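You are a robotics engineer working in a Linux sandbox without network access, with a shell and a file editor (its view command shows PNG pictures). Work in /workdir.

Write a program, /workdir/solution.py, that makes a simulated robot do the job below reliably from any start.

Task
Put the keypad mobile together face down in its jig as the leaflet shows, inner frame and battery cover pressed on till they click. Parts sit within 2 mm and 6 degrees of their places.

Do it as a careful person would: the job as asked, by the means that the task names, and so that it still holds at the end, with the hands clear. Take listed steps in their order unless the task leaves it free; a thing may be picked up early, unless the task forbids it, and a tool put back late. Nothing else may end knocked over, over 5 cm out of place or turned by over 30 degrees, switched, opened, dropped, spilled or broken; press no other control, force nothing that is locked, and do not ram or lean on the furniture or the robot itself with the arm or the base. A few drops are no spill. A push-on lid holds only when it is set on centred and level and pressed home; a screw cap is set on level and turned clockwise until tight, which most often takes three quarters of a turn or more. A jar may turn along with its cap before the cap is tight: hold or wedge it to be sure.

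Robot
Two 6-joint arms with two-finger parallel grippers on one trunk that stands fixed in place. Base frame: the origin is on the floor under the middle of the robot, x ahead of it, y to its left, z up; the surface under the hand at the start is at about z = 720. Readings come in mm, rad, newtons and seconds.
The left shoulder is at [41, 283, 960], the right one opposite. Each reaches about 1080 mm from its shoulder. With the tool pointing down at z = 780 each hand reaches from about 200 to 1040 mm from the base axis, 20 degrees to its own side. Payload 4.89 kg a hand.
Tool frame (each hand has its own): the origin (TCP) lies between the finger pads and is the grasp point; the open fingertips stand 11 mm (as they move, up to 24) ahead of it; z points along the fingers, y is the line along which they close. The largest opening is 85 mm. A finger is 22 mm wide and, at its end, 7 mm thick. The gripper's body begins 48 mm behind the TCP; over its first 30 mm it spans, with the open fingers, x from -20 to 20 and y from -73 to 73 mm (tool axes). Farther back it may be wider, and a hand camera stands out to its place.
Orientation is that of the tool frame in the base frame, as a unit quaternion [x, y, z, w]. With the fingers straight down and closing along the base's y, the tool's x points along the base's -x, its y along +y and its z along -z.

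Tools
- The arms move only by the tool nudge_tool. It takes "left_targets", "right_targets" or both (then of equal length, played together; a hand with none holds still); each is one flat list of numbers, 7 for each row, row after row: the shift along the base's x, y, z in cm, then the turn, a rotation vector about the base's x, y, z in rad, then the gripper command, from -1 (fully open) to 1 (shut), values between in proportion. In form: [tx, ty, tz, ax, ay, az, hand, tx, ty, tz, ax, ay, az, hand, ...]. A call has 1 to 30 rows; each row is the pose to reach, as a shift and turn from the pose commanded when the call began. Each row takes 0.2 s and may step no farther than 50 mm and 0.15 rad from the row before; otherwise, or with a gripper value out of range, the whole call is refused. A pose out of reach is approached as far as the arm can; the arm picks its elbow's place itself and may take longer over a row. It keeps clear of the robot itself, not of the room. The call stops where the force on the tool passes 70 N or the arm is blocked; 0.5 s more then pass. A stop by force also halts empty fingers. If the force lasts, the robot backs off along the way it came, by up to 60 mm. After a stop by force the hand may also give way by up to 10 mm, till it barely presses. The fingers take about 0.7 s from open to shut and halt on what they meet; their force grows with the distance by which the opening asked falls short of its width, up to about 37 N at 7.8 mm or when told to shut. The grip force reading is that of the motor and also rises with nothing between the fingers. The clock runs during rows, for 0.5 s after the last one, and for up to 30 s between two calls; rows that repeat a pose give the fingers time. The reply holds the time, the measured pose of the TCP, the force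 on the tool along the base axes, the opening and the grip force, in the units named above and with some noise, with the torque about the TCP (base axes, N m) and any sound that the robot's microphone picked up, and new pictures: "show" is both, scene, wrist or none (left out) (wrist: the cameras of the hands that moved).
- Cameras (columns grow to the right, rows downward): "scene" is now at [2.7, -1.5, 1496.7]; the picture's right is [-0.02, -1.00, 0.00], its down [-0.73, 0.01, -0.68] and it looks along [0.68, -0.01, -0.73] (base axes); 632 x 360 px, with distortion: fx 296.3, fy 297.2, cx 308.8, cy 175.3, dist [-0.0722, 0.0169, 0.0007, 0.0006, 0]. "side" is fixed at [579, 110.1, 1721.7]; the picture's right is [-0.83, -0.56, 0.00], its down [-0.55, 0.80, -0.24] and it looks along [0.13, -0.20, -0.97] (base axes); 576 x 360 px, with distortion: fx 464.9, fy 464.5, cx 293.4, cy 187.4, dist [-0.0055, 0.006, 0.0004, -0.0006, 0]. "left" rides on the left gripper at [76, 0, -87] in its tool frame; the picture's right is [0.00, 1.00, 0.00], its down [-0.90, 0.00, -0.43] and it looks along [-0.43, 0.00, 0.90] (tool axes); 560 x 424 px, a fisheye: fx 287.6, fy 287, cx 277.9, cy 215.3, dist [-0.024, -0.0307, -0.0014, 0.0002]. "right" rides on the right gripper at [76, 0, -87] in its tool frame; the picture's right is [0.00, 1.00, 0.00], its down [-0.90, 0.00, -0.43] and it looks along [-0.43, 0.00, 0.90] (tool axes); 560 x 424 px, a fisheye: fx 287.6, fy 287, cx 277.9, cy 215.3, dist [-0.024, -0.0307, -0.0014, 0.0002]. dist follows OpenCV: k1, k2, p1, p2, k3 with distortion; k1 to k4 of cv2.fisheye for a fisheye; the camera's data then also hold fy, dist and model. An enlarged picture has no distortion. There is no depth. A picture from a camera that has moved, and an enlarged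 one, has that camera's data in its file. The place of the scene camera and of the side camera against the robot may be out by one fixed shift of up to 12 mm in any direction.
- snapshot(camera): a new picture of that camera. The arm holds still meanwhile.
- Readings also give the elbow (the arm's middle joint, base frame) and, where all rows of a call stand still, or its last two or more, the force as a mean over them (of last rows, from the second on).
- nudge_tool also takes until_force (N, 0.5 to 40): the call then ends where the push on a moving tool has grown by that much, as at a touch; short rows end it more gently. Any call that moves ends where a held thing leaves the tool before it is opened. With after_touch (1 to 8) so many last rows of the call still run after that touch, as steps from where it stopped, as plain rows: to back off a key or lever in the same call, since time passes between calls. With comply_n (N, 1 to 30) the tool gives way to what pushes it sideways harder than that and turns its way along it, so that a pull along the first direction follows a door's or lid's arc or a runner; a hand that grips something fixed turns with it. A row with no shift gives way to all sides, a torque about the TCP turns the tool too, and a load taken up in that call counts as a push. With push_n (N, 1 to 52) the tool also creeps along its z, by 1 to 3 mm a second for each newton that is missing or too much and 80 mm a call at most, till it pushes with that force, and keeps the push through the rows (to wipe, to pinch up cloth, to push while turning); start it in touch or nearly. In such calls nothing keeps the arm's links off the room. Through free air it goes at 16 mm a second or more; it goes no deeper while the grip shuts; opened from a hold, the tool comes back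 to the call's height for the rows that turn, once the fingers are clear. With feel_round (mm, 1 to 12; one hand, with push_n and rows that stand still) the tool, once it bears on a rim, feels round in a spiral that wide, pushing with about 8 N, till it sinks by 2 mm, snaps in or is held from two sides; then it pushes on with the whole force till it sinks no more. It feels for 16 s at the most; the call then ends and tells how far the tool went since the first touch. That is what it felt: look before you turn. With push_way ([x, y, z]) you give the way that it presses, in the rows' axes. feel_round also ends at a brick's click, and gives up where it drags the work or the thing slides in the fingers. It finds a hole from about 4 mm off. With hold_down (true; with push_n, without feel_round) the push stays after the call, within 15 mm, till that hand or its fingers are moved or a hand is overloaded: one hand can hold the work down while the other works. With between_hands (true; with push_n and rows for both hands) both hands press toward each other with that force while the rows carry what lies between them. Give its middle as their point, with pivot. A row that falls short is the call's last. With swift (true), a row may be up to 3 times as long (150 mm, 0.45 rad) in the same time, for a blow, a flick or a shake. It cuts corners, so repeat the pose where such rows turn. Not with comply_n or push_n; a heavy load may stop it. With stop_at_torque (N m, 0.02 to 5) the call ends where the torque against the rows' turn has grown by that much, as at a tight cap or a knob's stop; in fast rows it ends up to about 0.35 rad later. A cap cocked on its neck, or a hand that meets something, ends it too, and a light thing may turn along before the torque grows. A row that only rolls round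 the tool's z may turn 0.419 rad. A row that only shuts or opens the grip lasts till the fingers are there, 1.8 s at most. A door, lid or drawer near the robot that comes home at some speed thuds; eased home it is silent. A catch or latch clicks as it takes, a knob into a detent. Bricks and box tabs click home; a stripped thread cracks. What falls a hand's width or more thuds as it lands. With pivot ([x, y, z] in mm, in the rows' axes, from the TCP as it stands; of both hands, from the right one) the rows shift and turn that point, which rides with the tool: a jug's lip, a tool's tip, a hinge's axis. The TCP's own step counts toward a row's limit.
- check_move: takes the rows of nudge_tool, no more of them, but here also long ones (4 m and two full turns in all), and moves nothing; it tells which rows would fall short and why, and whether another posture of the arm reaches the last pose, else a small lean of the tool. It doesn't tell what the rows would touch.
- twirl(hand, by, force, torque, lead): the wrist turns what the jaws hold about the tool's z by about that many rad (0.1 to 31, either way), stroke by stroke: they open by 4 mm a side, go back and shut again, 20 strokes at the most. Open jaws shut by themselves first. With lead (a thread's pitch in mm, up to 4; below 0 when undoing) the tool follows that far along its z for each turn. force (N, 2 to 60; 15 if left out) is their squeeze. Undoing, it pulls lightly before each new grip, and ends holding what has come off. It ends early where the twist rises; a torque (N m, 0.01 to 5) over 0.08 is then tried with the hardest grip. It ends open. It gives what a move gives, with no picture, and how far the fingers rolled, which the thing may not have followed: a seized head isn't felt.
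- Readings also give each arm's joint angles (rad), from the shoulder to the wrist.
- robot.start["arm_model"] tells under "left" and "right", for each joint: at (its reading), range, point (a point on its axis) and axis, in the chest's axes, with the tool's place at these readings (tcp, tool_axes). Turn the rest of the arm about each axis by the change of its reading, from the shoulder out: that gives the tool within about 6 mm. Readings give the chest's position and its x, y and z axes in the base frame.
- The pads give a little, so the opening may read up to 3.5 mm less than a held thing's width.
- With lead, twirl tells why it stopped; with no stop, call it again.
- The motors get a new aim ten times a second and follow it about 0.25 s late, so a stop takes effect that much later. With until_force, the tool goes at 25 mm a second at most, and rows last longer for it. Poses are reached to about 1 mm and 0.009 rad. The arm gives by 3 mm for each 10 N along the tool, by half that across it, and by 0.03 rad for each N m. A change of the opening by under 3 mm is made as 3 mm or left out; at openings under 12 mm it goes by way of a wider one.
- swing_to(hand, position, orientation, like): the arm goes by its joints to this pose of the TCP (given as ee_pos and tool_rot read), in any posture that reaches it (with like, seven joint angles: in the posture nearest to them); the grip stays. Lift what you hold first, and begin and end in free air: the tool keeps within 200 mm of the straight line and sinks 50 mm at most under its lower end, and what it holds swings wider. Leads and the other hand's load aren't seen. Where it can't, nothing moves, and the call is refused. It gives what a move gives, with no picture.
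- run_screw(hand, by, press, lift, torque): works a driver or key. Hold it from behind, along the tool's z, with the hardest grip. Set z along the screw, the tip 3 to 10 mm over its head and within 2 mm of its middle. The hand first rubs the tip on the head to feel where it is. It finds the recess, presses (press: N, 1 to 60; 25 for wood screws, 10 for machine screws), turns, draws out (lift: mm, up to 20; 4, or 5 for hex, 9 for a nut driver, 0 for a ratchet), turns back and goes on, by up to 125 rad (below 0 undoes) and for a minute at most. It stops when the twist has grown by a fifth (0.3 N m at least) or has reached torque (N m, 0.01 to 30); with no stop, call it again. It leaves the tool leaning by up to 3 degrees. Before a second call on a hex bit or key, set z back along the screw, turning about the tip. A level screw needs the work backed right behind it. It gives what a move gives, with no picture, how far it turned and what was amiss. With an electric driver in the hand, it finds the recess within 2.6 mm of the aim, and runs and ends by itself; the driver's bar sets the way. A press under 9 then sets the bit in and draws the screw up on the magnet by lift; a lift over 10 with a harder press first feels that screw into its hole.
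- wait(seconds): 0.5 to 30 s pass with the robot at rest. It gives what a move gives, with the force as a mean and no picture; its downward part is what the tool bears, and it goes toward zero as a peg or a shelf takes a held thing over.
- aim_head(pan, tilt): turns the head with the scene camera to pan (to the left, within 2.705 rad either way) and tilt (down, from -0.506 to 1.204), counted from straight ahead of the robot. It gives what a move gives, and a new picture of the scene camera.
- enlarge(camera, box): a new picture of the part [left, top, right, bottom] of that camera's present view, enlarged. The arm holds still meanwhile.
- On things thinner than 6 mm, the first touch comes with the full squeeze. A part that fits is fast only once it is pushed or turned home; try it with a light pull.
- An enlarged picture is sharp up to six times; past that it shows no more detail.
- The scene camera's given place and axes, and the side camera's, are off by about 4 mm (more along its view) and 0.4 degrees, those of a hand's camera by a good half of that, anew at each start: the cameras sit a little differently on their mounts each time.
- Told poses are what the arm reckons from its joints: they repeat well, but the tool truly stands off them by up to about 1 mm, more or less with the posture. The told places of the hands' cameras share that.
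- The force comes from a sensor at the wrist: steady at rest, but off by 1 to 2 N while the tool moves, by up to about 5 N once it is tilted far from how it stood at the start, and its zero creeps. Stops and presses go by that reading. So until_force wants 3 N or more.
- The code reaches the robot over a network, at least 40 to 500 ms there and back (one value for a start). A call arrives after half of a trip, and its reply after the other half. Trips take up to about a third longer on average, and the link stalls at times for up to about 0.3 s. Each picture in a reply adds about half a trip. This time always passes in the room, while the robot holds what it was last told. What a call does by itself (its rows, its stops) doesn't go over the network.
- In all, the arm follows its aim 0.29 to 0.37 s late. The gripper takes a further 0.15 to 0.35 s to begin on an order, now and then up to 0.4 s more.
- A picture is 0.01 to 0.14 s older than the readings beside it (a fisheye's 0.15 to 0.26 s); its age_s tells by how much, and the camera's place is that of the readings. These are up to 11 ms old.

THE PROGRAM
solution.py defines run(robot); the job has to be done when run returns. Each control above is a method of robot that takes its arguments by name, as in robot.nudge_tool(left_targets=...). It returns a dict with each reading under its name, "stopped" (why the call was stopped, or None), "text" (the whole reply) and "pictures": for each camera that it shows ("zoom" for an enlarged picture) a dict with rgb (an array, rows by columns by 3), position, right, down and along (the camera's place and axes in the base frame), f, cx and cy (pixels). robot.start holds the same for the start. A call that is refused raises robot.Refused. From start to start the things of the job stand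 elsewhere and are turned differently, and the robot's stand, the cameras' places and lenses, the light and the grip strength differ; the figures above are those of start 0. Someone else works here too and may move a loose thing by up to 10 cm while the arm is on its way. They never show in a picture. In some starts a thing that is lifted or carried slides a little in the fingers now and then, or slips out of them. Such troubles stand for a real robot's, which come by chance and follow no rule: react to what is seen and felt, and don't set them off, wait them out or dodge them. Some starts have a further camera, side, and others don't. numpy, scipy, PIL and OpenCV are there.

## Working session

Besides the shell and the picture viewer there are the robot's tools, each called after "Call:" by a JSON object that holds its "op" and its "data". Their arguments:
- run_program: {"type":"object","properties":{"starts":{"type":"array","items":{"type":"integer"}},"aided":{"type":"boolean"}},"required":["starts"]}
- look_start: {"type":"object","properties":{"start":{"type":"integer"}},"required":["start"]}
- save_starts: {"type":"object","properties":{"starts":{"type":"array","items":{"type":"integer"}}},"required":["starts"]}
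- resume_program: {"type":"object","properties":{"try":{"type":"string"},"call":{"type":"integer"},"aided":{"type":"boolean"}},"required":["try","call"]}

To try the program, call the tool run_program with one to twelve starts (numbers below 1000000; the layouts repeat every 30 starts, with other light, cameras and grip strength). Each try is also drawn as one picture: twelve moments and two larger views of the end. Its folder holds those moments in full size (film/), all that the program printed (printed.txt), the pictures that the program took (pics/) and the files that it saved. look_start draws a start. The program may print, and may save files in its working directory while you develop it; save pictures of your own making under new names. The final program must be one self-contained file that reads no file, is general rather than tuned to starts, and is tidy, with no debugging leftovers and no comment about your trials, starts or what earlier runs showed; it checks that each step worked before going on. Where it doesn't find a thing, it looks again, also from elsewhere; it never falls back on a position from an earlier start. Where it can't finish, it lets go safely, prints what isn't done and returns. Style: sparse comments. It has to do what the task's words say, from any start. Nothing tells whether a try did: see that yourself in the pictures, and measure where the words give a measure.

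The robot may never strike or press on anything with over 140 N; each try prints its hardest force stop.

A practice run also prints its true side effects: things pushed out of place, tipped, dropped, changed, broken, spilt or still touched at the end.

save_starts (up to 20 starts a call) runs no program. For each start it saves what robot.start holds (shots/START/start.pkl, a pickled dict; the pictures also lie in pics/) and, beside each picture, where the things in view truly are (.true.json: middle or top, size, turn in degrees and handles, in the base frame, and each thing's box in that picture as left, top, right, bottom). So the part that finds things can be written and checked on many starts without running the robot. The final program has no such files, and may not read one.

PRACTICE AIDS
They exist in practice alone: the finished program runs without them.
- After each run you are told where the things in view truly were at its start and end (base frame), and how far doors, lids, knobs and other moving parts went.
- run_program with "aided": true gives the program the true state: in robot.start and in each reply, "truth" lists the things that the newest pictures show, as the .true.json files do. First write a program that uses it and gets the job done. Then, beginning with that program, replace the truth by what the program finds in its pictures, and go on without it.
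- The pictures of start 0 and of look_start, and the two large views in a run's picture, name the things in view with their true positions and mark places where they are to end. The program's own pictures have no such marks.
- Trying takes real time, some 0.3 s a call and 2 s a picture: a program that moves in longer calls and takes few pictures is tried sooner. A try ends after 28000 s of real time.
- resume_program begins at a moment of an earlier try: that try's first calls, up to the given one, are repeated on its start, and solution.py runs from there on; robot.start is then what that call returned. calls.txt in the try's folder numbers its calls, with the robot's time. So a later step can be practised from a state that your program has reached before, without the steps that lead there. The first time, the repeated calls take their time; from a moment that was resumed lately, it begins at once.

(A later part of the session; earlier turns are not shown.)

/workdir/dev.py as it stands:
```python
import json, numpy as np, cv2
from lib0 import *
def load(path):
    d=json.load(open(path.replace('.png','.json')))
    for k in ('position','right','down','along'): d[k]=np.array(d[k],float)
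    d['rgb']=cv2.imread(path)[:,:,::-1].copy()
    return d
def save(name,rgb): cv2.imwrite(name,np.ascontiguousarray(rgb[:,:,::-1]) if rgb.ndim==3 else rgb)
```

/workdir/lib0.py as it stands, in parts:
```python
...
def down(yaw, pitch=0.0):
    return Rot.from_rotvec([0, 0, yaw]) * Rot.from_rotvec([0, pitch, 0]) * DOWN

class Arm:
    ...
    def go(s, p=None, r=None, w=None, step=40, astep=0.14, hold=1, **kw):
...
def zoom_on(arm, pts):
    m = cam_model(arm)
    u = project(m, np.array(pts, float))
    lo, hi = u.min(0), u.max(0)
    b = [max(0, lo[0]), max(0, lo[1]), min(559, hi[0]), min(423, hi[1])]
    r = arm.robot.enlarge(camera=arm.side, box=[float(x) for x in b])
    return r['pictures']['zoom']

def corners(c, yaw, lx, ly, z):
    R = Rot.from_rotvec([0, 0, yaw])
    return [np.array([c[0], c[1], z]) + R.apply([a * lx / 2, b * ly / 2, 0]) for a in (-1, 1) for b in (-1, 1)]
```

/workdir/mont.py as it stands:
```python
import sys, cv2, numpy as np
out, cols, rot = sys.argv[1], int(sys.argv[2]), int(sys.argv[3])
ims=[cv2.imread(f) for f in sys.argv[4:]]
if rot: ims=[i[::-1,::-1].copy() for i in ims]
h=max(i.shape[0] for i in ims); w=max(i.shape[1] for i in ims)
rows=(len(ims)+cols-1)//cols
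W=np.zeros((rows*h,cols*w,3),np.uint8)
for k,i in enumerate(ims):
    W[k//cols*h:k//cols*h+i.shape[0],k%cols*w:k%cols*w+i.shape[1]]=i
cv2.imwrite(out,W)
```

View /workdir/tmp/a.png

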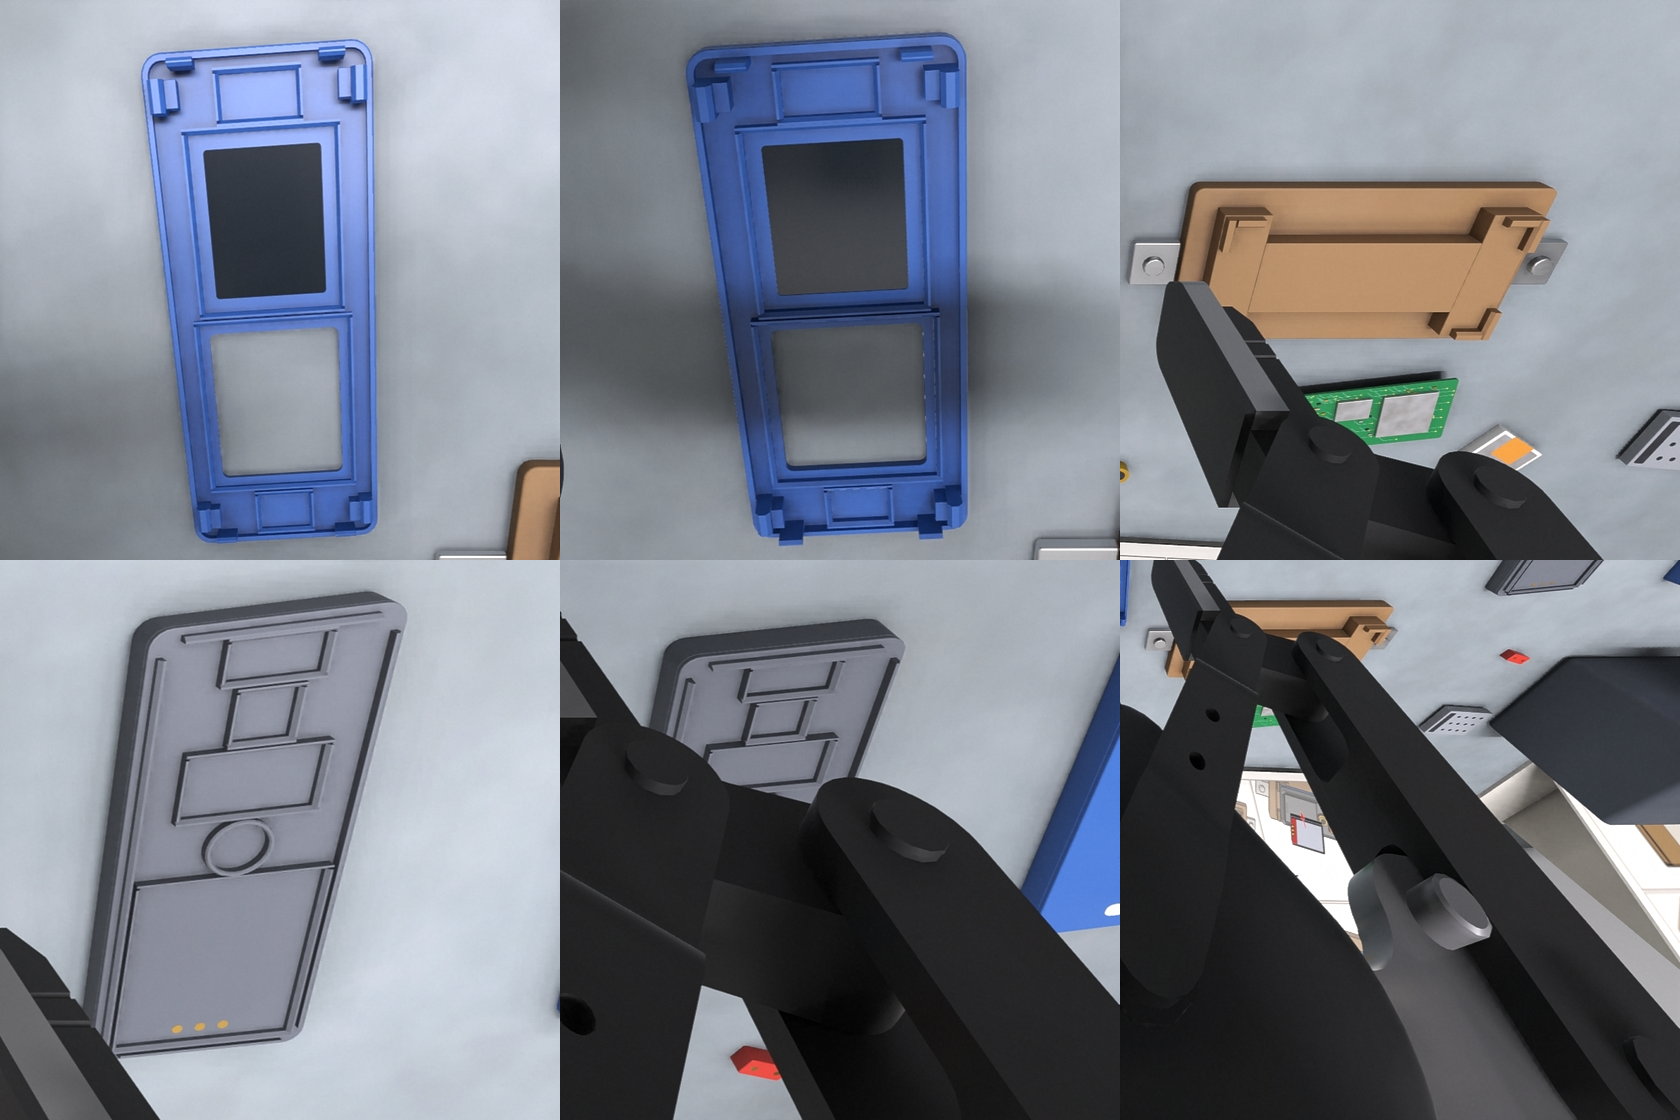

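```bash
cd /workdir; cat > ov2.py <<'E'
import pickle, json, numpy as np, glob
from dev import *
ALL={}
for s in range(20):
    T={}
    for f in glob.glob(f'shots/{s}/pics/*.true.json'):
        for t in json.load(open(f))['things']: T[t['name']]=t
    ALL[s]=T
    line=[]
    for n,t in T.items():
        if 'mailer' in n or 'label' in n: continue
        c=np.array(t['centre'])
        d=min(np.hypot(c[0]-60,c[1]-420),np.hypot(c[0]-60,c[1]+420))
        if d>905: line.append(f"{n.split()[-1]}({c[0]:.0f},{c[1]:.0f},{t['yaw']:.0f})={d:.0f}")
    w=T.get('brown mailer right inner wall')
    print(s, w and w['centre'], list(pickle.load(open(f'shots/{s}/start.pkl','rb'))['pictures']), ' '.join(line))
    print('    others:',[n for n in T if 'mailer' not in n and 'size' in T[n] and not any(k in n for k in 'shell earpiece socket display keypad board lamp camera motor ringer frame cover'.split())])
pickle.dump(ALL,open('alltruth.pkl','wb'))
E
python3 ov2.py
```

```text
0 [672.0, 417.0, 721.0] ['scene', 'right', 'left', 'side'] display(928,146,146)=910 board(888,41,-82)=911 camera(939,-180,-93)=911 motor(936,-72,-107)=943
    others: ['return label']
1 [672.0, 317.0, 721.0] ['scene', 'right', 'left', 'side'] keypad(913,78,36)=919 board(909,-84,-79)=913
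    others: ['return label']
2 [772.0, 517.0, 721.0] ['scene', 'right', 'left', 'side'] earpiece(942,190,-142)=911 board(1010,84,-95)=1008 ringer(990,176,-100)=961
    others: []
3 [722.0, 367.0, 721.0] ['scene', 'right', 'left', 'side'] earpiece(906,-92,13)=907 socket(960,182,-84)=931 board(916,70,-77)=925 lamp(915,-53,-108)=930 battery(977,-260,45)=931
    others: ['return label']
4 [722.0, 467.0, 721.0] ['scene', 'right', 'left', 'side'] board(962,119,-102)=951 frame(962,-71,112)=967
    others: ['return label']
5 [722.0, 317.0, 721.0] ['scene', 'right', 'left', 'side'] keypad(916,95,-156)=916 board(935,-24,-68)=960
    others: ['return label']
6 [622.0, 467.0, 721.0] ['scene', 'right', 'left', 'side'] 
    others: ['return label', 'label feeder']
7 [772.0, 367.0, 721.0] ['scene', 'right', 'left', 'side'] earpiece(924,132,-38)=911 keypad(987,182,101)=957 board(996,-15,-92)=1020 camera(962,-111,-18)=953 motor(955,-275,-108)=907 battery(947,-201,146)=914
    others: []
8 [722.0, 367.0, 721.0] ['scene', 'right', 'left', 'side'] display(967,168,-176)=941 board(935,-10,-90)=966 battery(981,84,173)=980
    others: ['return label']
9 [622.0, 317.0, 721.0] ['scene', 'right', 'left', 'side'] 
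    others: ['return label', 'label feeder']
10 [722.0, 417.0, 721.0] ['scene', 'right', 'left', 'side'] board(968,75,-85)=971 battery(986,-45,85)=999
    others: ['return label']
11 [672.0, 317.0, 721.0] ['scene', 'right', 'left', 'side'] board(894,-19,-93)=925
    others: ['return label']
12 [772.0, 417.0, 721.0] ['scene', 'right', 'left', 'side'] board(992,73,-85)=995 lamp(945,-224,120)=906 battery(919,-134,32)=905
    others: []
13 None ['scene', 'right', 'left', 'side'] display(933,164,-89)=910 keypad(1000,-117,27)=988 board(997,54,-95)=1006 motor(1007,-265,175)=960
    others: []
14 [622.0, 517.0, 721.0] ['scene', 'right', 'left', 'side'] 
    others: ['return label']
15 [722.0, 367.0, 721.0] ['scene', 'right', 'left', 'side'] display(932,162,4)=909 board(924,-40,-91)=944 ringer(936,-164,-69)=913
    others: ['return label']
16 [622.0, 517.0, 721.0] ['scene', 'right', 'left', 'side'] 
    others: ['return label', 'label feeder']
17 [672.0, 517.0, 721.0] ['scene', 'right', 'left', 'side'] earpiece(962,301,19)=910 camera(966,5,25)=997
    others: ['return label']
18 [722.0, 467.0, 721.0] ['scene', 'right', 'left', 'side'] board(973,84,-92)=973 ringer(974,-47,119)=987 battery(908,-68,149)=918
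    others: ['return label']
19 [722.0, 417.0, 721.0] ['scene', 'right', 'left', 'side'] board(926,56,-90)=939
    others: ['return label']
```

```bash
cd /workdir; cat >> lib0.py <<'E'

def ik(side, p, r):
    """Joint angles (shoulder to wrist) and the stretch of the arm, or None."""
    m = 1 if side == 'right' else -1
    M = np.array([1, m, 1])
    x, _, z = r.as_matrix().T * M
    w = np.array(p) * M - [60, -420, 960] - 242 * z
    d = np.hypot(w[0], w[1])
    if d < 200: return None
    q1 = np.arctan2(w[1], w[0]) - np.arcsin(134 / d)
    e = np.array([np.cos(q1), np.sin(q1), 0]); n = np.array([-np.sin(q1), np.cos(q1), 0])
    lean = np.arctan2(z @ e, -z[2])
    a = e * np.cos(lean) + np.array([0, 0, np.sin(lean)])
    v = w - 100 * a
    s = np.hypot(v @ e, v[2])
    q6 = np.arctan2(x @ np.cross(z, -a), x @ -a)
    return s, q1, lean, np.pi / 2 + np.arcsin(z @ n), q6
E
python3 -c "
from dev import *
for side,p,q,j in (('right',[896.3, 56.9, 960.1],[0.001, 0.857, -0.002, 0.516],[0.483, 1.068, 0.0, 0.972, 3.07, 1.997, 0.241]),('right',[880.2, -135.8, 960.0],[0.0, 0.857, -0.001, 0.516],[0.237, 0.834, 0.0, 1.461, 3.367, 1.784, 0.113]),('left',[499.6, 449.8, 1049.6],[0,1,0,0],[-0.377, -0.147, 0.0, 1.944, 1.799, 1.571, -0.377])):
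    print(ik(side,p,Rot.from_quat(q)), np.sqrt(425**2+392.2**2+2*425*392.2*np.cos(j[3])), j[0], j[4]-j[1]-j[3], j[5], j[6])
"
cat > ex2.py <<'E'
PARK = {'left': [380, 520, 1000], 'right': [380, -520, 1000]}
def run(robot):
    A = {s: Arm(robot, s) for s in ('left', 'right')}
    T = {t['name']:t for t in robot.start['truth'] if 'size' in t and 'label' not in t['name']}
    T['jig'] = dict(centre=[790,5,725], size=[200,100,10], yaw=-90)
    out = {}
    for side in ('right', 'left'):
      other = 'left' if side == 'right' else 'right'
      A[other].go([A[other].cp[0],A[other].cp[1],950], down(0)); A[other].go(PARK[other])
      R = A[side]
      for n, t in T.items():
        c = np.array(t['centre']); yaw = np.radians(t['yaw'])
        if (c[1] > 0) != (side == 'left'): continue
        big = t['size'][0] > 100
        for k, (dx, h) in enumerate(((0, 200 if big else 130), (-110, 150 if big else 110))):
            r = down(0, -np.radians(0 if k else 0))
            if c[1] > 230: h = max(h, 190)
            cam = np.array([c[0]+dx-(30 if k==0 else 0), c[1], 725+h])
            for pitch in range(0, 40, 2):
                r = down(0, -np.radians(pitch))
                p = cam - r.apply([76,0,-87])
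                if p[2] < 775: p[2] = 775
                if ik(side, p, r)[0] < 812: break
            else: continue
            if np.linalg.norm(p-R.cp) > 1 and k == 0:
                R.go(R.cp+[-30,0,860-R.cp[2]], hold=0)
                R.go([p[0]-30, p[1], 860], r, hold=0)
            res = R.go(p, r, hold=3)
            print(n, pitch, p, R.p, ik(side, p, r)[0])
            pic = zoom_on(R, corners(c, yaw, t['size'][0]+10, t['size'][1]+10, 725))
            out[n, k] = (pic, t)
    pickle.dump(out, open('parts.pkl', 'wb'))
E
cat lib0.py ex2.py > solution.py
```

```text
(np.float64(722.3626921945081), np.float64(0.4832895713930795), np.float64(1.0307944204321946), np.float64(1.1432492573883422), np.float64(0.240903014984951)) 722.7374238694081 0.483 1.0299999999999998 1.997 0.241
(np.float64(608.9392895465512), np.float64(0.23746036933960943), np.float64(1.0718658529951564), np.float64(1.3596658074815833), np.float64(0.11176474427241345)) 609.0772883856406 0.237 1.0719999999999998 1.784 0.113
(np.float64(460.6420623930759), np.float64(-0.376704702841723), np.float64(0.0), np.float64(1.5707963267948966), np.float64(-0.3767047028417231)) 461.40978557838065 -0.377 0.0020000000000000018 1.571 -0.377
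```

Call:
{"op": "run_program", "data": {"starts": [0], "aided": true}}

```text
start 0: the program ran to its end; ended at 108 s after 88 calls; force stops 0; side effects: none; picture: runs/005_start0/film.png
truly, at the start (base frame, mm): blue front shell middle [709.0, -133.0, 725.0], turned 4.0 degrees; red earpiece middle [814.0, 245.0, 722.0], turned -19.0 degrees; silver charging socket middle [533.0, -44.0, 722.0], turned -48.0 degrees; white display middle [928.0, 146.0, 722.0], turned 146.0 degrees; grey keypad middle [911.0, 249.0, 723.0], turned 83.0 degrees; green main board middle [888.0, 41.0, 730.0], turned -82.0 degrees; yellow torch lamp middle [612.0, -190.0, 723.0], turned 129.0 degrees; black phone camera middle [939.0, -180.0, 723.0], turned -93.0 degrees; gold vibration motor middle [936.0, -72.0, 723.0], turned -107.0 degrees; orange ringer middle [827.0, -126.0, 723.0], turned 133.0 degrees; keypad mobile battery middle [787.0, -278.0, 723.0], turned 12.0 degrees; grey inner frame middle [671.0, 188.0, 725.0], turned 8.0 degrees; blue battery cover middle [661.0, 314.0, 724.0], turned -168.0 degrees; return label middle [823.0, 355.0, 795.0], turned -90.0 degrees; brown mailer right inner wall middle [672.0, 417.0, 721.0], turned to 0.0 degrees (shut 90.0, open 0.0); brown mailer right wall top middle [672.0, 449.0, 721.0], turned to 0.0 degrees (shut 90.0, open 0.0)
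truly, at the end (base frame, mm): blue front shell middle [709.0, -133.0, 725.0], turned 4.0 degrees; red earpiece middle [814.0, 245.0, 722.0], turned -19.0 degrees; silver charging socket middle [533.0, -44.0, 722.0], turned -48.0 degrees; white display middle [928.0, 146.0, 722.0], turned 146.0 degrees; grey keypad middle [911.0, 249.0, 723.0], turned 83.0 degrees; green main board middle [888.0, 41.0, 730.0], turned -82.0 degrees; yellow torch lamp middle [612.0, -190.0, 723.0], turned 129.0 degrees; black phone camera middle [939.0, -180.0, 723.0], turned -93.0 degrees; gold vibration motor middle [936.0, -72.0, 723.0], turned -107.0 degrees; orange ringer middle [827.0, -126.0, 723.0], turned 133.0 degrees; keypad mobile battery middle [787.0, -278.0, 723.0], turned 12.0 degrees; grey inner frame middle [671.0, 188.0, 725.0], turned 8.0 degrees; blue battery cover middle [661.0, 314.0, 724.0], turned -168.0 degrees; main board rest middle [888.0, 41.0, 724.0], turned -82.0 degrees; keypad mobile leaflet middle [1098.0, -43.0, 853.0], turned -95.0 degrees; return label middle [823.0, 355.0, 795.0], turned -90.0 degrees
truly, parts that move: brown mailer right inner wall turns from 90 (shut) to 0 (open) degrees: 0 at the start, 0 to 0 on the way, 0 at the end; brown mailer right wall top turns from 90 (shut) to 0 (open) degrees: 0 at the start, 0 to 0 on the way, 0 at the end; brown mailer right front ear turns from 90 (shut) to 0 (open) degrees: -0 at the start, -0 to -0 on the way, -0 at the end; brown mailer front wall turns from 90 (shut) to 0 (open) degrees: 0 at the start, 0 to 0 on the way, 0 at the end; brown mailer right outer wall turns from 90 (shut) to 0 (open) degrees: -0 at the start, -0 to -0 on the way, -0 at the end; brown mailer left front ear turns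 from 90 (shut) to 0 (open) degrees: -0 at the start, -0 to -0 on the way, -0 at the end; brown mailer right lid wing turns from 90 (shut) to 0 (open) degrees: 0 at the start, 0 to 0 on the way, 0 at the end
blue front shell 0 [ 755. -133.  838.] [ 755.  -133.   837.8] 651.0452315402025
blue front shell 0 [ 675. -133.  788.] [ 674.8 -133.1  788.4] 569.627869077975
silver charging socket 0 [579. -44. 775.] [579.3 -44.5 775.4] 529.7976167184421
silver charging socket 0 [499. -44. 775.] [499.2 -43.7 775.1] 465.76513978889966
yellow torch lamp 0 [ 658. -190.  775.] [ 657.8 -189.8  774.9] 529.6127809435108
yellow torch lamp 0 [ 578. -190.  775.] [ 578.  -190.4  775.3] 454.2878516455562
black phone camera 14 [1003.78968011 -180.          788.97033588] [1003.3 -180.1  789.6] 811.2651957737389
black phone camera 0 [ 905. -180.  775.] [ 904.5 -179.7  775. ] 770.2530600314465
gold vibration motor 28 [1013.94804302  -72.          813.86339819] [1013.9  -72.2  813.8] 811.0363656386133
gold vibration motor 0 [902. -72. 775.] [901.7 -72.  775.2] 803.1976631577896
orange ringer 0 [ 873. -126.  775.] [ 872.9 -126.3  774.8] 756.2290836376646
orange ringer 0 [ 793. -126.  775.] [ 792.5 -126.1  775.3] 680.7023381413819
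keypad mobile battery 0 [ 833. -278.  775.] [ 833.1 -278.2  775.3] 676.8313106138196
keypad mobile battery 0 [ 753. -278.  775.] [ 752.5 -278.   775.2] 597.3171273778156
red earpiece 0 [860. 245. 828.] [860.  245.5 827.4] 716.3749963990367
red earpiece 0 [780. 245. 828.] [779.7 245.3 827.6] 638.2946323912989
white display 14 [992.78968011 146.         788.97033588] [992.5 145.7 788.7] 810.2068011622607
white display 0 [894. 146. 775.] [894.2 145.9 775. ] 769.6825296929335
grey keypad 0 [957. 249. 828.] [956.6 248.7 827.7] 810.7652546379617
grey keypad 0 [877. 249. 828.] [876.6 249.4 828.2] 732.1874871825457
green main board 16 [955.03633885  41.         862.3186715 ] [954.8  40.9 862.5] 811.8683983518441
green main board 0 [854.  41. 788.] [853.7  40.7 788.1] 772.729294954194
grey inner frame 0 [717. 188. 838.] [717.  188.2 838.2] 595.9585307591352
grey inner frame 0 [637. 188. 788.] [636.9 188.1 787.7] 512.0934313132558
blue battery cover 0 [707. 314. 838.] [706.7 314.  837.7] 554.9160675618599
blue battery cover 0 [627. 314. 828.] [626.9 314.  827.8] 473.98359061942216
jig 0 [836.   5. 838.] [835.7   5.1 837.6] 779.0361395420763
jig 0 [756.   5. 788.] [756.3   4.9 788. ] 702.6730815405336
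```

```bash
cd /workdir; python3 -c "
import pickle,glob,cv2,numpy as np
d=pickle.load(open('runs/005_start0/parts.pkl','rb'))
for (n,k),(p,t) in d.items(): cv2.imwrite('tmp/p_%s_%d.png'%(n.split()[-1],k),p['rgb'][:,:,::-1])
"; cd tmp; python3 ../mont.py a.png 3 0 p_jig_0.png p_board_0.png p_cover_0.png p_jig_1.png p_board_1.png p_cover_1.png;  python3 ../mont.py b.png 3 0 p_display_0.png p_keypad_0.png p_battery_0.png p_display_1.png p_keypad_1.png p_battery_1.png; python3 -c "
import cv2,numpy as np
r=[np.hstack([cv2.resize(cv2.imread(f'p_{n}_{k}.png'),(300,300),interpolation=cv2.INTER_AREA) for n in 'earpiece socket lamp camera motor ringer'.split()]) for k in (0,1)]
cv2.imwrite('c.png',np.vstack(r))"
```

```text
(no output)
```

View /workdir/tmp/a.png

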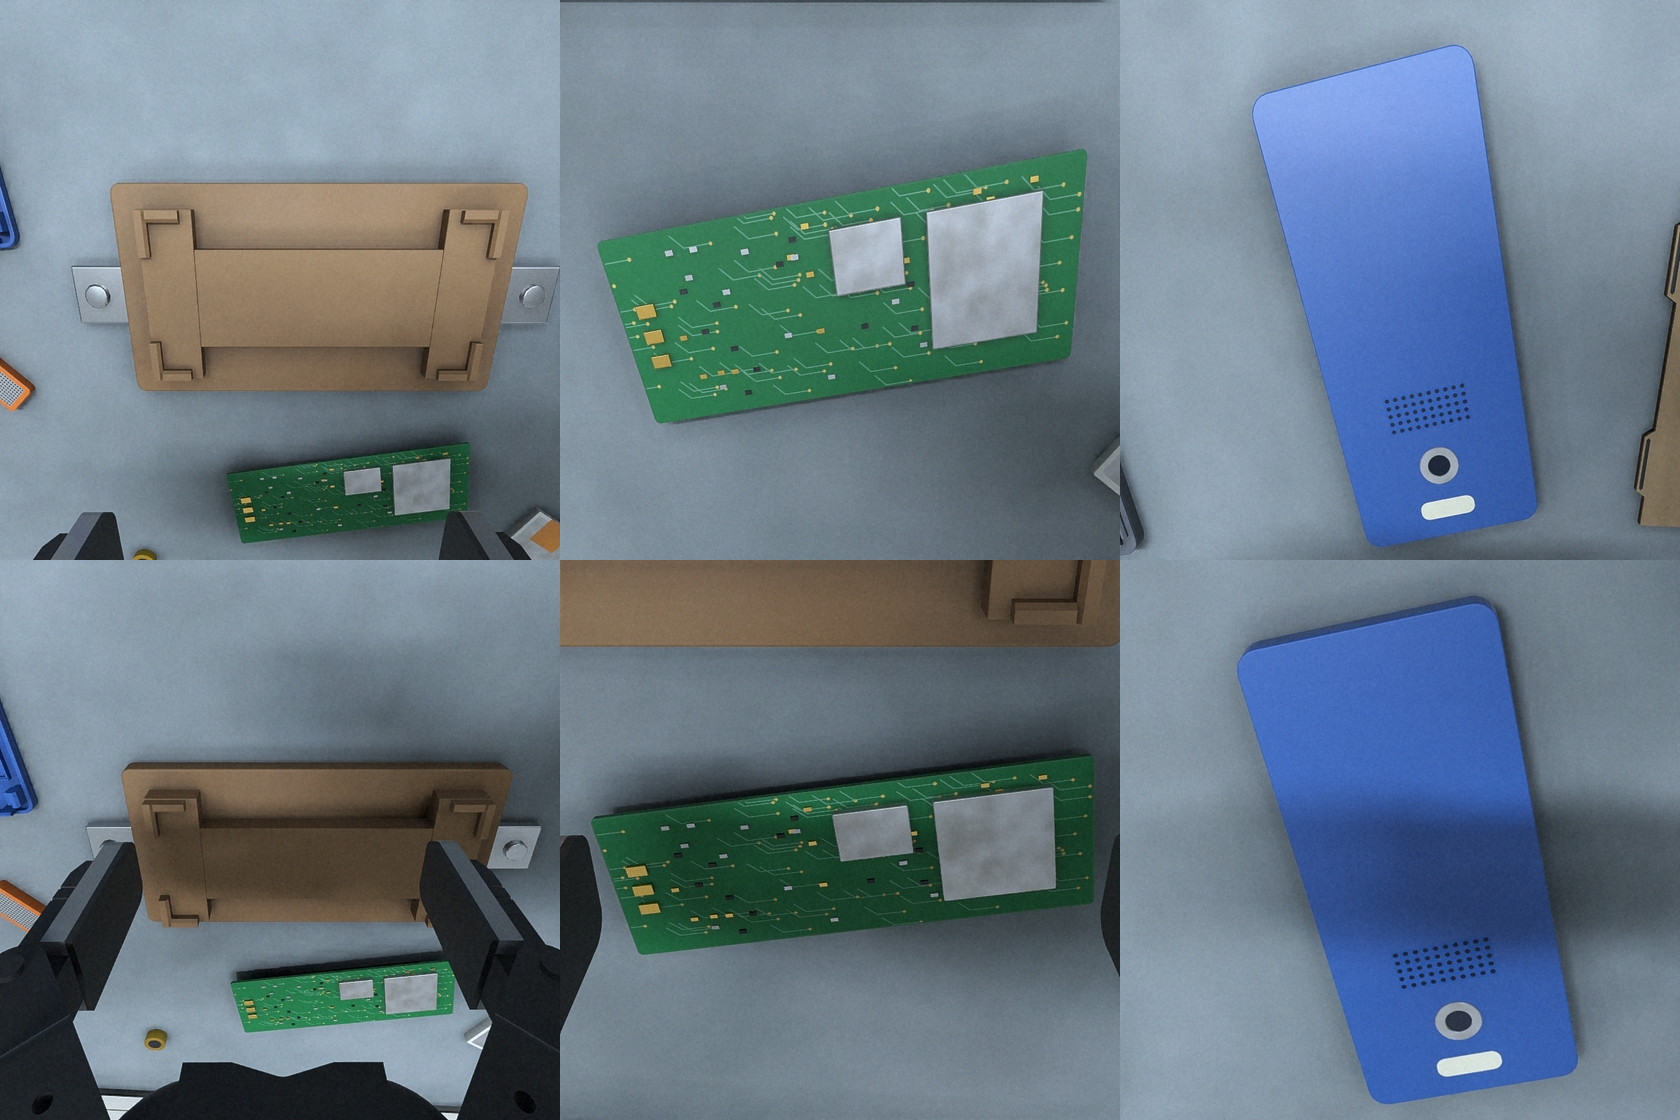

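View /workdir/tmp/b.png

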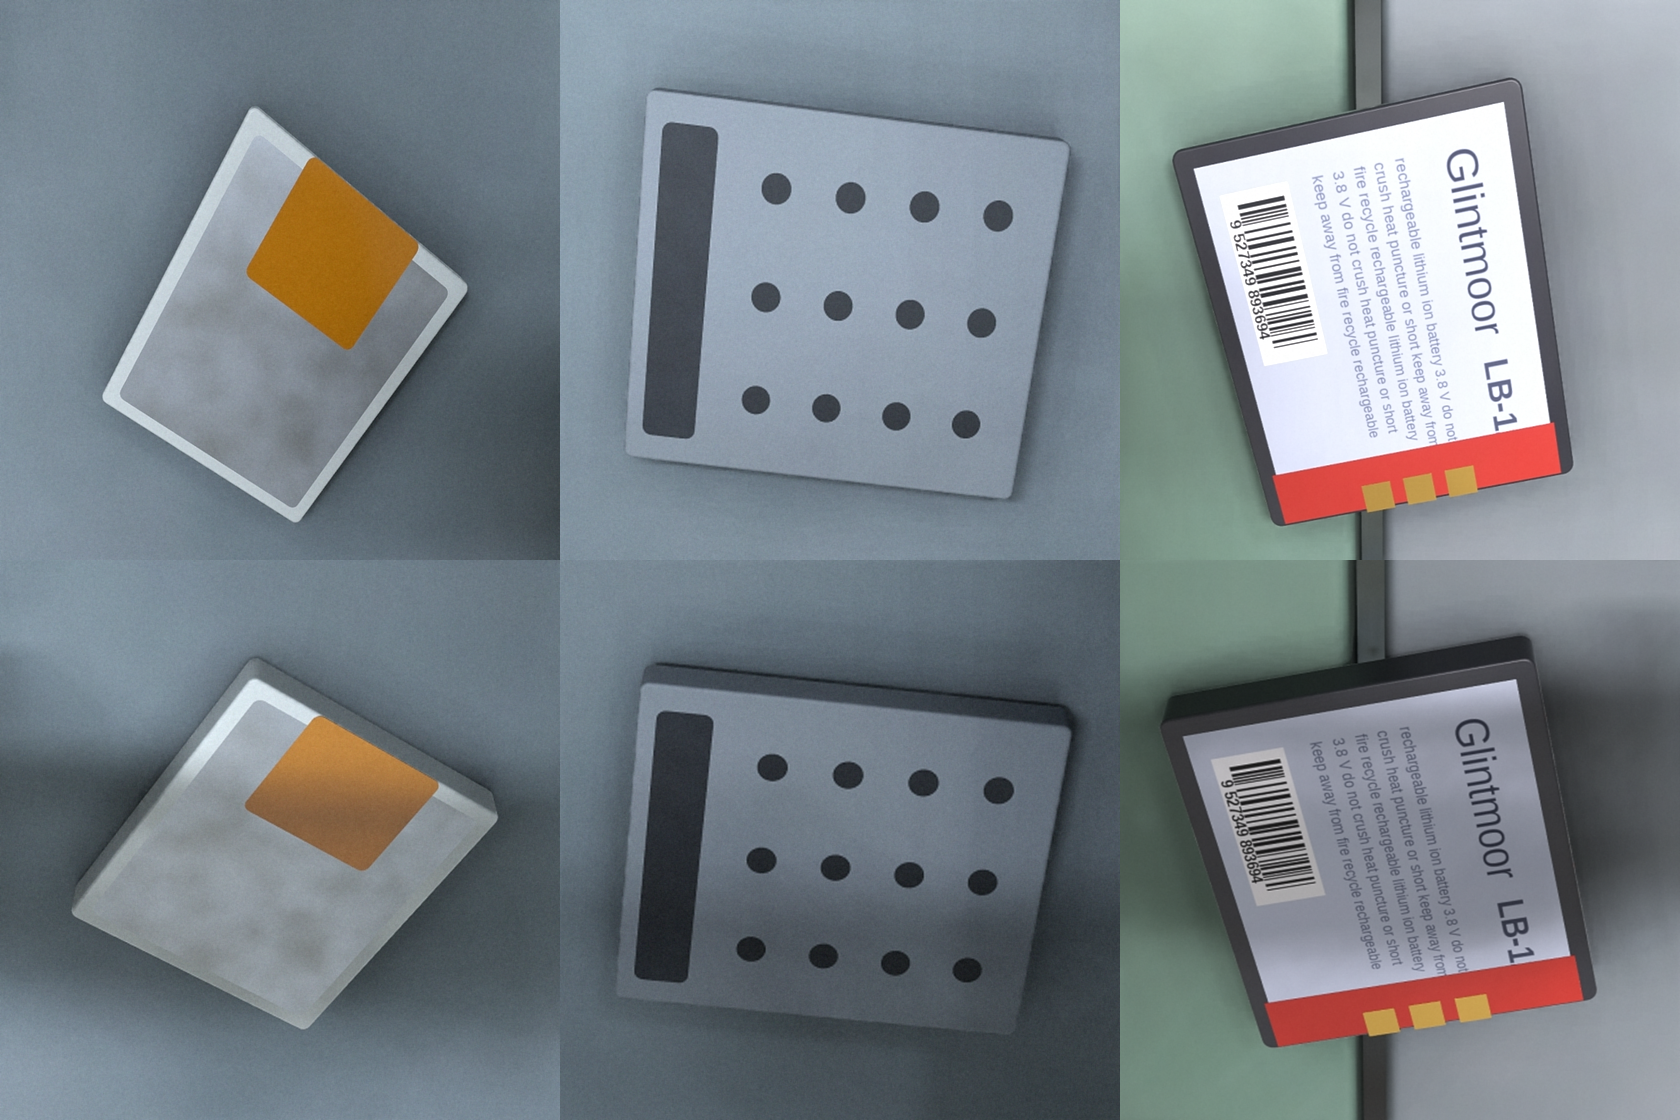

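View /workdir/tmp/c.png

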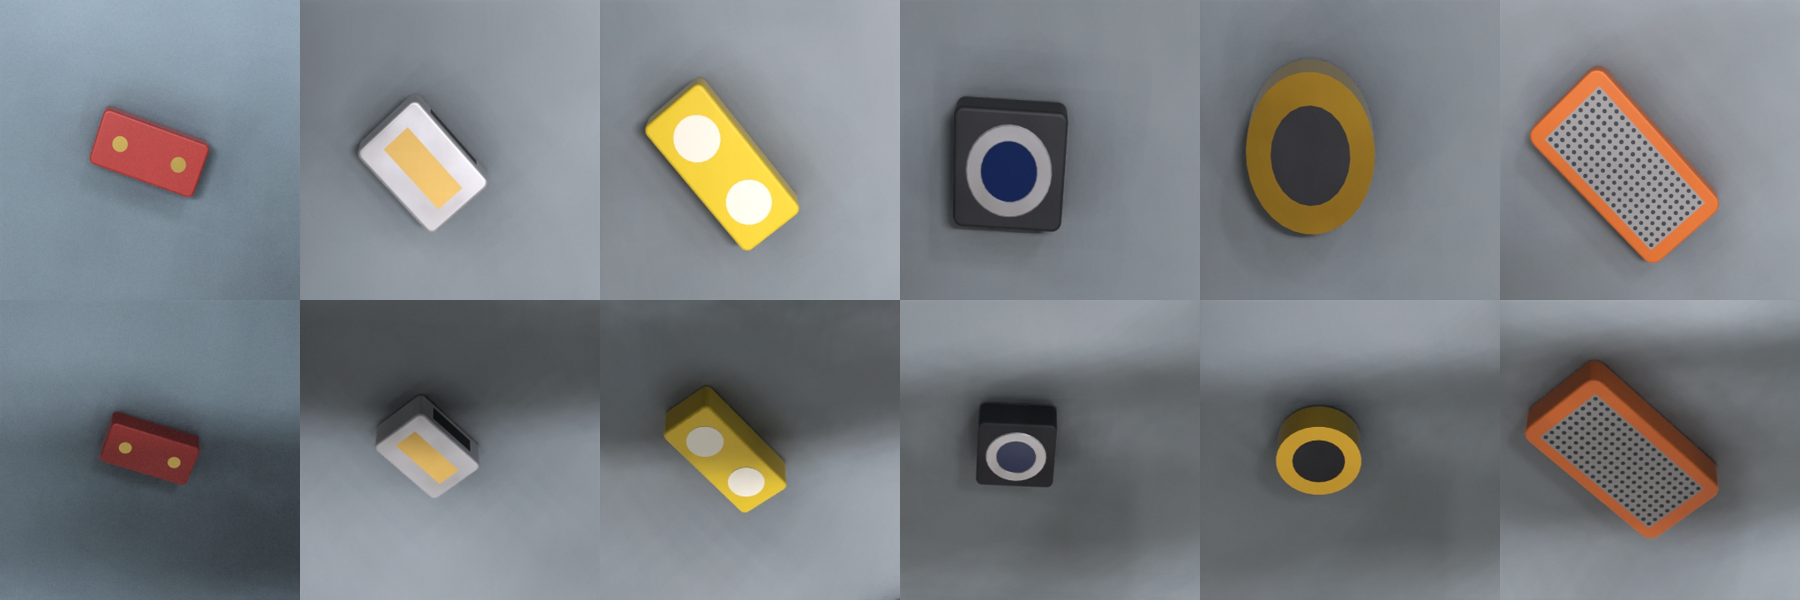

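```bash
cd /workdir; cat > ex3.py <<'E'
PARK = {'left': [380, 520, 1000], 'right': [380, -520, 1000]}
def view(R, c, yaw, back, h, pts, pitch=0):
    r = down(yaw, pitch)
    cam = np.array([c[0] - back*np.cos(yaw), c[1] - back*np.sin(yaw), 725+h])
    p = cam - r.apply([76,0,-87])
    k = ik(R.side, p, r)
    if k[0] > 812 or abs(k[4]) > 3.0: print('skip', k); return None
    a = (r*R.cr.inv()).as_rotvec()
    q6 = ik(R.side, R.cp, R.cr)[4]
    if abs(k[4]-q6) > 2.8:
        R.go(None, down(0), hold=0)
    R.go(p, r, hold=4)
    return [zoom_on(R, q) for q in pts], R.p.copy(), R.r.as_quat()
def run(robot):
    A = {s: Arm(robot, s) for s in ('left', 'right')}
    T = {t['name'].split()[-1]:t for t in robot.start['truth'] if 'size' in t and 'label' not in t['name']}
    out = {}
    A['left'].go(PARK['left'])
    R = A['right']
    Al = np.array([1012,175,720.]); B = np.array([976,-245,720.]); U = np.array([100,-10,280.])
    c = Al + (B-Al)*0.65 + U*0.75
    R.go([c[0]-110, c[1], 1010], down(0, -np.radians(62)), hold=3)
    for i,j in ((0.67,0.83),(0.70,0.72),(0.93,0.72)):
        P = Al + (B-Al)*i + U*j
        zoom_on(R, [P+np.array([0,a*25,b*20]) for a in (-1,1) for b in (-1,1)])
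    R.go([750,-130,950], down(0))
    def series(R, name, c, yaw, yaws):
        Rz = Rot.from_rotvec([0,0,yaw])
        for y in yaws:
            for e in (-1,1):
                cc = c + Rz.apply([e*42,0,0])
                out[name,y,e,'o'] = view(R, cc, np.radians(y)+yaw, 70, 150, [corners(cc, yaw, 52, 64, 725)])
        for e in (-1,0,1):
            cc = c + Rz.apply([e*42,0,0])
            out[name,0,e,'t'] = view(R, cc, yaw, 0, 170, [corners(cc, yaw, 52, 64, 725)])
    series(R, 'shell', np.array(T['shell']['centre']), np.radians(T['shell']['yaw']), (-90,0,90,165))
    R.go([600,-300,900], down(0)); R.go(PARK['right'])
    R = A['left']
    R.go([650,200,900])
    series(R, 'frame', np.array(T['frame']['centre']), np.radians(T['frame']['yaw']), (-90,0,90))
    R.go([750,50,900], down(0))
    c = np.array([798,5,735.])
    for y in (0,-60,60,-120):
        out['jig',y] = view(R, c, np.radians(y), 60, 200, [corners(c+[0,e*45,0], 0, 90, 80, 735) for e in (-1,1)])
    R.go([750,50,900], down(0))
    c = np.array(T['board']['centre'])
    out['board',0] = view(R, c, 0, 170, 120, [corners(c, 0, 60, 130, 725)], -0.5)
    out['board',1] = view(R, c, -1.2, 170, 120, [corners(c, 0, 60, 130, 725)], -0.5)
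    pickle.dump(out, open('views.pkl', 'wb'))
E
cat lib0.py ex3.py > solution.py
```

```text
(no output)
```

Call:
{"op": "run_program", "data": {"starts": [0], "aided": true}}

```text
start 0: the program ran to its end; ended at 108 s after 69 calls; force stops 0; side effects: none; picture: runs/006_start0/film.png
truly, at the start (base frame, mm): blue front shell middle [709.0, -133.0, 725.0], turned 4.0 degrees; red earpiece middle [814.0, 245.0, 722.0], turned -19.0 degrees; silver charging socket middle [533.0, -44.0, 722.0], turned -48.0 degrees; white display middle [928.0, 146.0, 722.0], turned 146.0 degrees; grey keypad middle [911.0, 249.0, 723.0], turned 83.0 degrees; green main board middle [888.0, 41.0, 730.0], turned -82.0 degrees; yellow torch lamp middle [612.0, -190.0, 723.0], turned 129.0 degrees; black phone camera middle [939.0, -180.0, 723.0], turned -93.0 degrees; gold vibration motor middle [936.0, -72.0, 723.0], turned -107.0 degrees; orange ringer middle [827.0, -126.0, 723.0], turned 133.0 degrees; keypad mobile battery middle [787.0, -278.0, 723.0], turned 12.0 degrees; grey inner frame middle [671.0, 188.0, 725.0], turned 8.0 degrees; blue battery cover middle [661.0, 314.0, 724.0], turned -168.0 degrees; return label middle [823.0, 355.0, 795.0], turned -90.0 degrees; brown mailer right inner wall middle [672.0, 417.0, 721.0], turned to 0.0 degrees (shut 90.0, open 0.0); brown mailer right wall top middle [672.0, 449.0, 721.0], turned to 0.0 degrees (shut 90.0, open 0.0)
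truly, at the end (base frame, mm): blue front shell middle [709.0, -133.0, 725.0], turned 4.0 degrees; red earpiece middle [814.0, 245.0, 722.0], turned -19.0 degrees; silver charging socket middle [533.0, -44.0, 722.0], turned -48.0 degrees; white display middle [928.0, 146.0, 722.0], turned 146.0 degrees; grey keypad middle [911.0, 249.0, 723.0], turned 83.0 degrees; green main board middle [888.0, 41.0, 730.0], turned -82.0 degrees; yellow torch lamp middle [612.0, -190.0, 723.0], turned 129.0 degrees; black phone camera middle [939.0, -180.0, 723.0], turned -93.0 degrees; gold vibration motor middle [936.0, -72.0, 723.0], turned -107.0 degrees; orange ringer middle [827.0, -126.0, 723.0], turned 133.0 degrees; keypad mobile battery middle [787.0, -278.0, 723.0], turned 12.0 degrees; grey inner frame middle [671.0, 188.0, 725.0], turned 8.0 degrees; blue battery cover middle [661.0, 314.0, 724.0], turned -168.0 degrees; return label middle [823.0, 355.0, 795.0], turned -90.0 degrees; label feeder middle [866.0, 355.0, 757.0], turned -90.0 degrees; keypad mobile leaflet middle [1098.0, -43.0, 853.0], turned -95.0 degrees
truly, parts that move: brown mailer right inner wall turns from 90 (shut) to 0 (open) degrees: 0 at the start, 0 to 0 on the way, 0 at the end; brown mailer right wall top turns from 90 (shut) to 0 (open) degrees: 0 at the start, 0 to 0 on the way, 0 at the end; brown mailer right front ear turns from 90 (shut) to 0 (open) degrees: -0 at the start, -0 to -0 on the way, -0 at the end; brown mailer front wall turns from 90 (shut) to 0 (open) degrees: 0 at the start, 0 to 0 on the way, 0 at the end; brown mailer right outer wall turns from 90 (shut) to 0 (open) degrees: -0 at the start, -0 to -0 on the way, -0 at the end
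```

```bash
cd /workdir/runs/006_start0/pics; z=($(ls *zoom.png)); echo ${#z[@]}; M="python3 ../../../mont.py"; $M ../../../tmp/a.png 3 1 ${z[@]:0:3}; $M ../../../tmp/b.png 3 0 ${z[@]:3:6};  $M ../../../tmp/c.png 3 0 ${z[@]: -6}
```

```text
33
```

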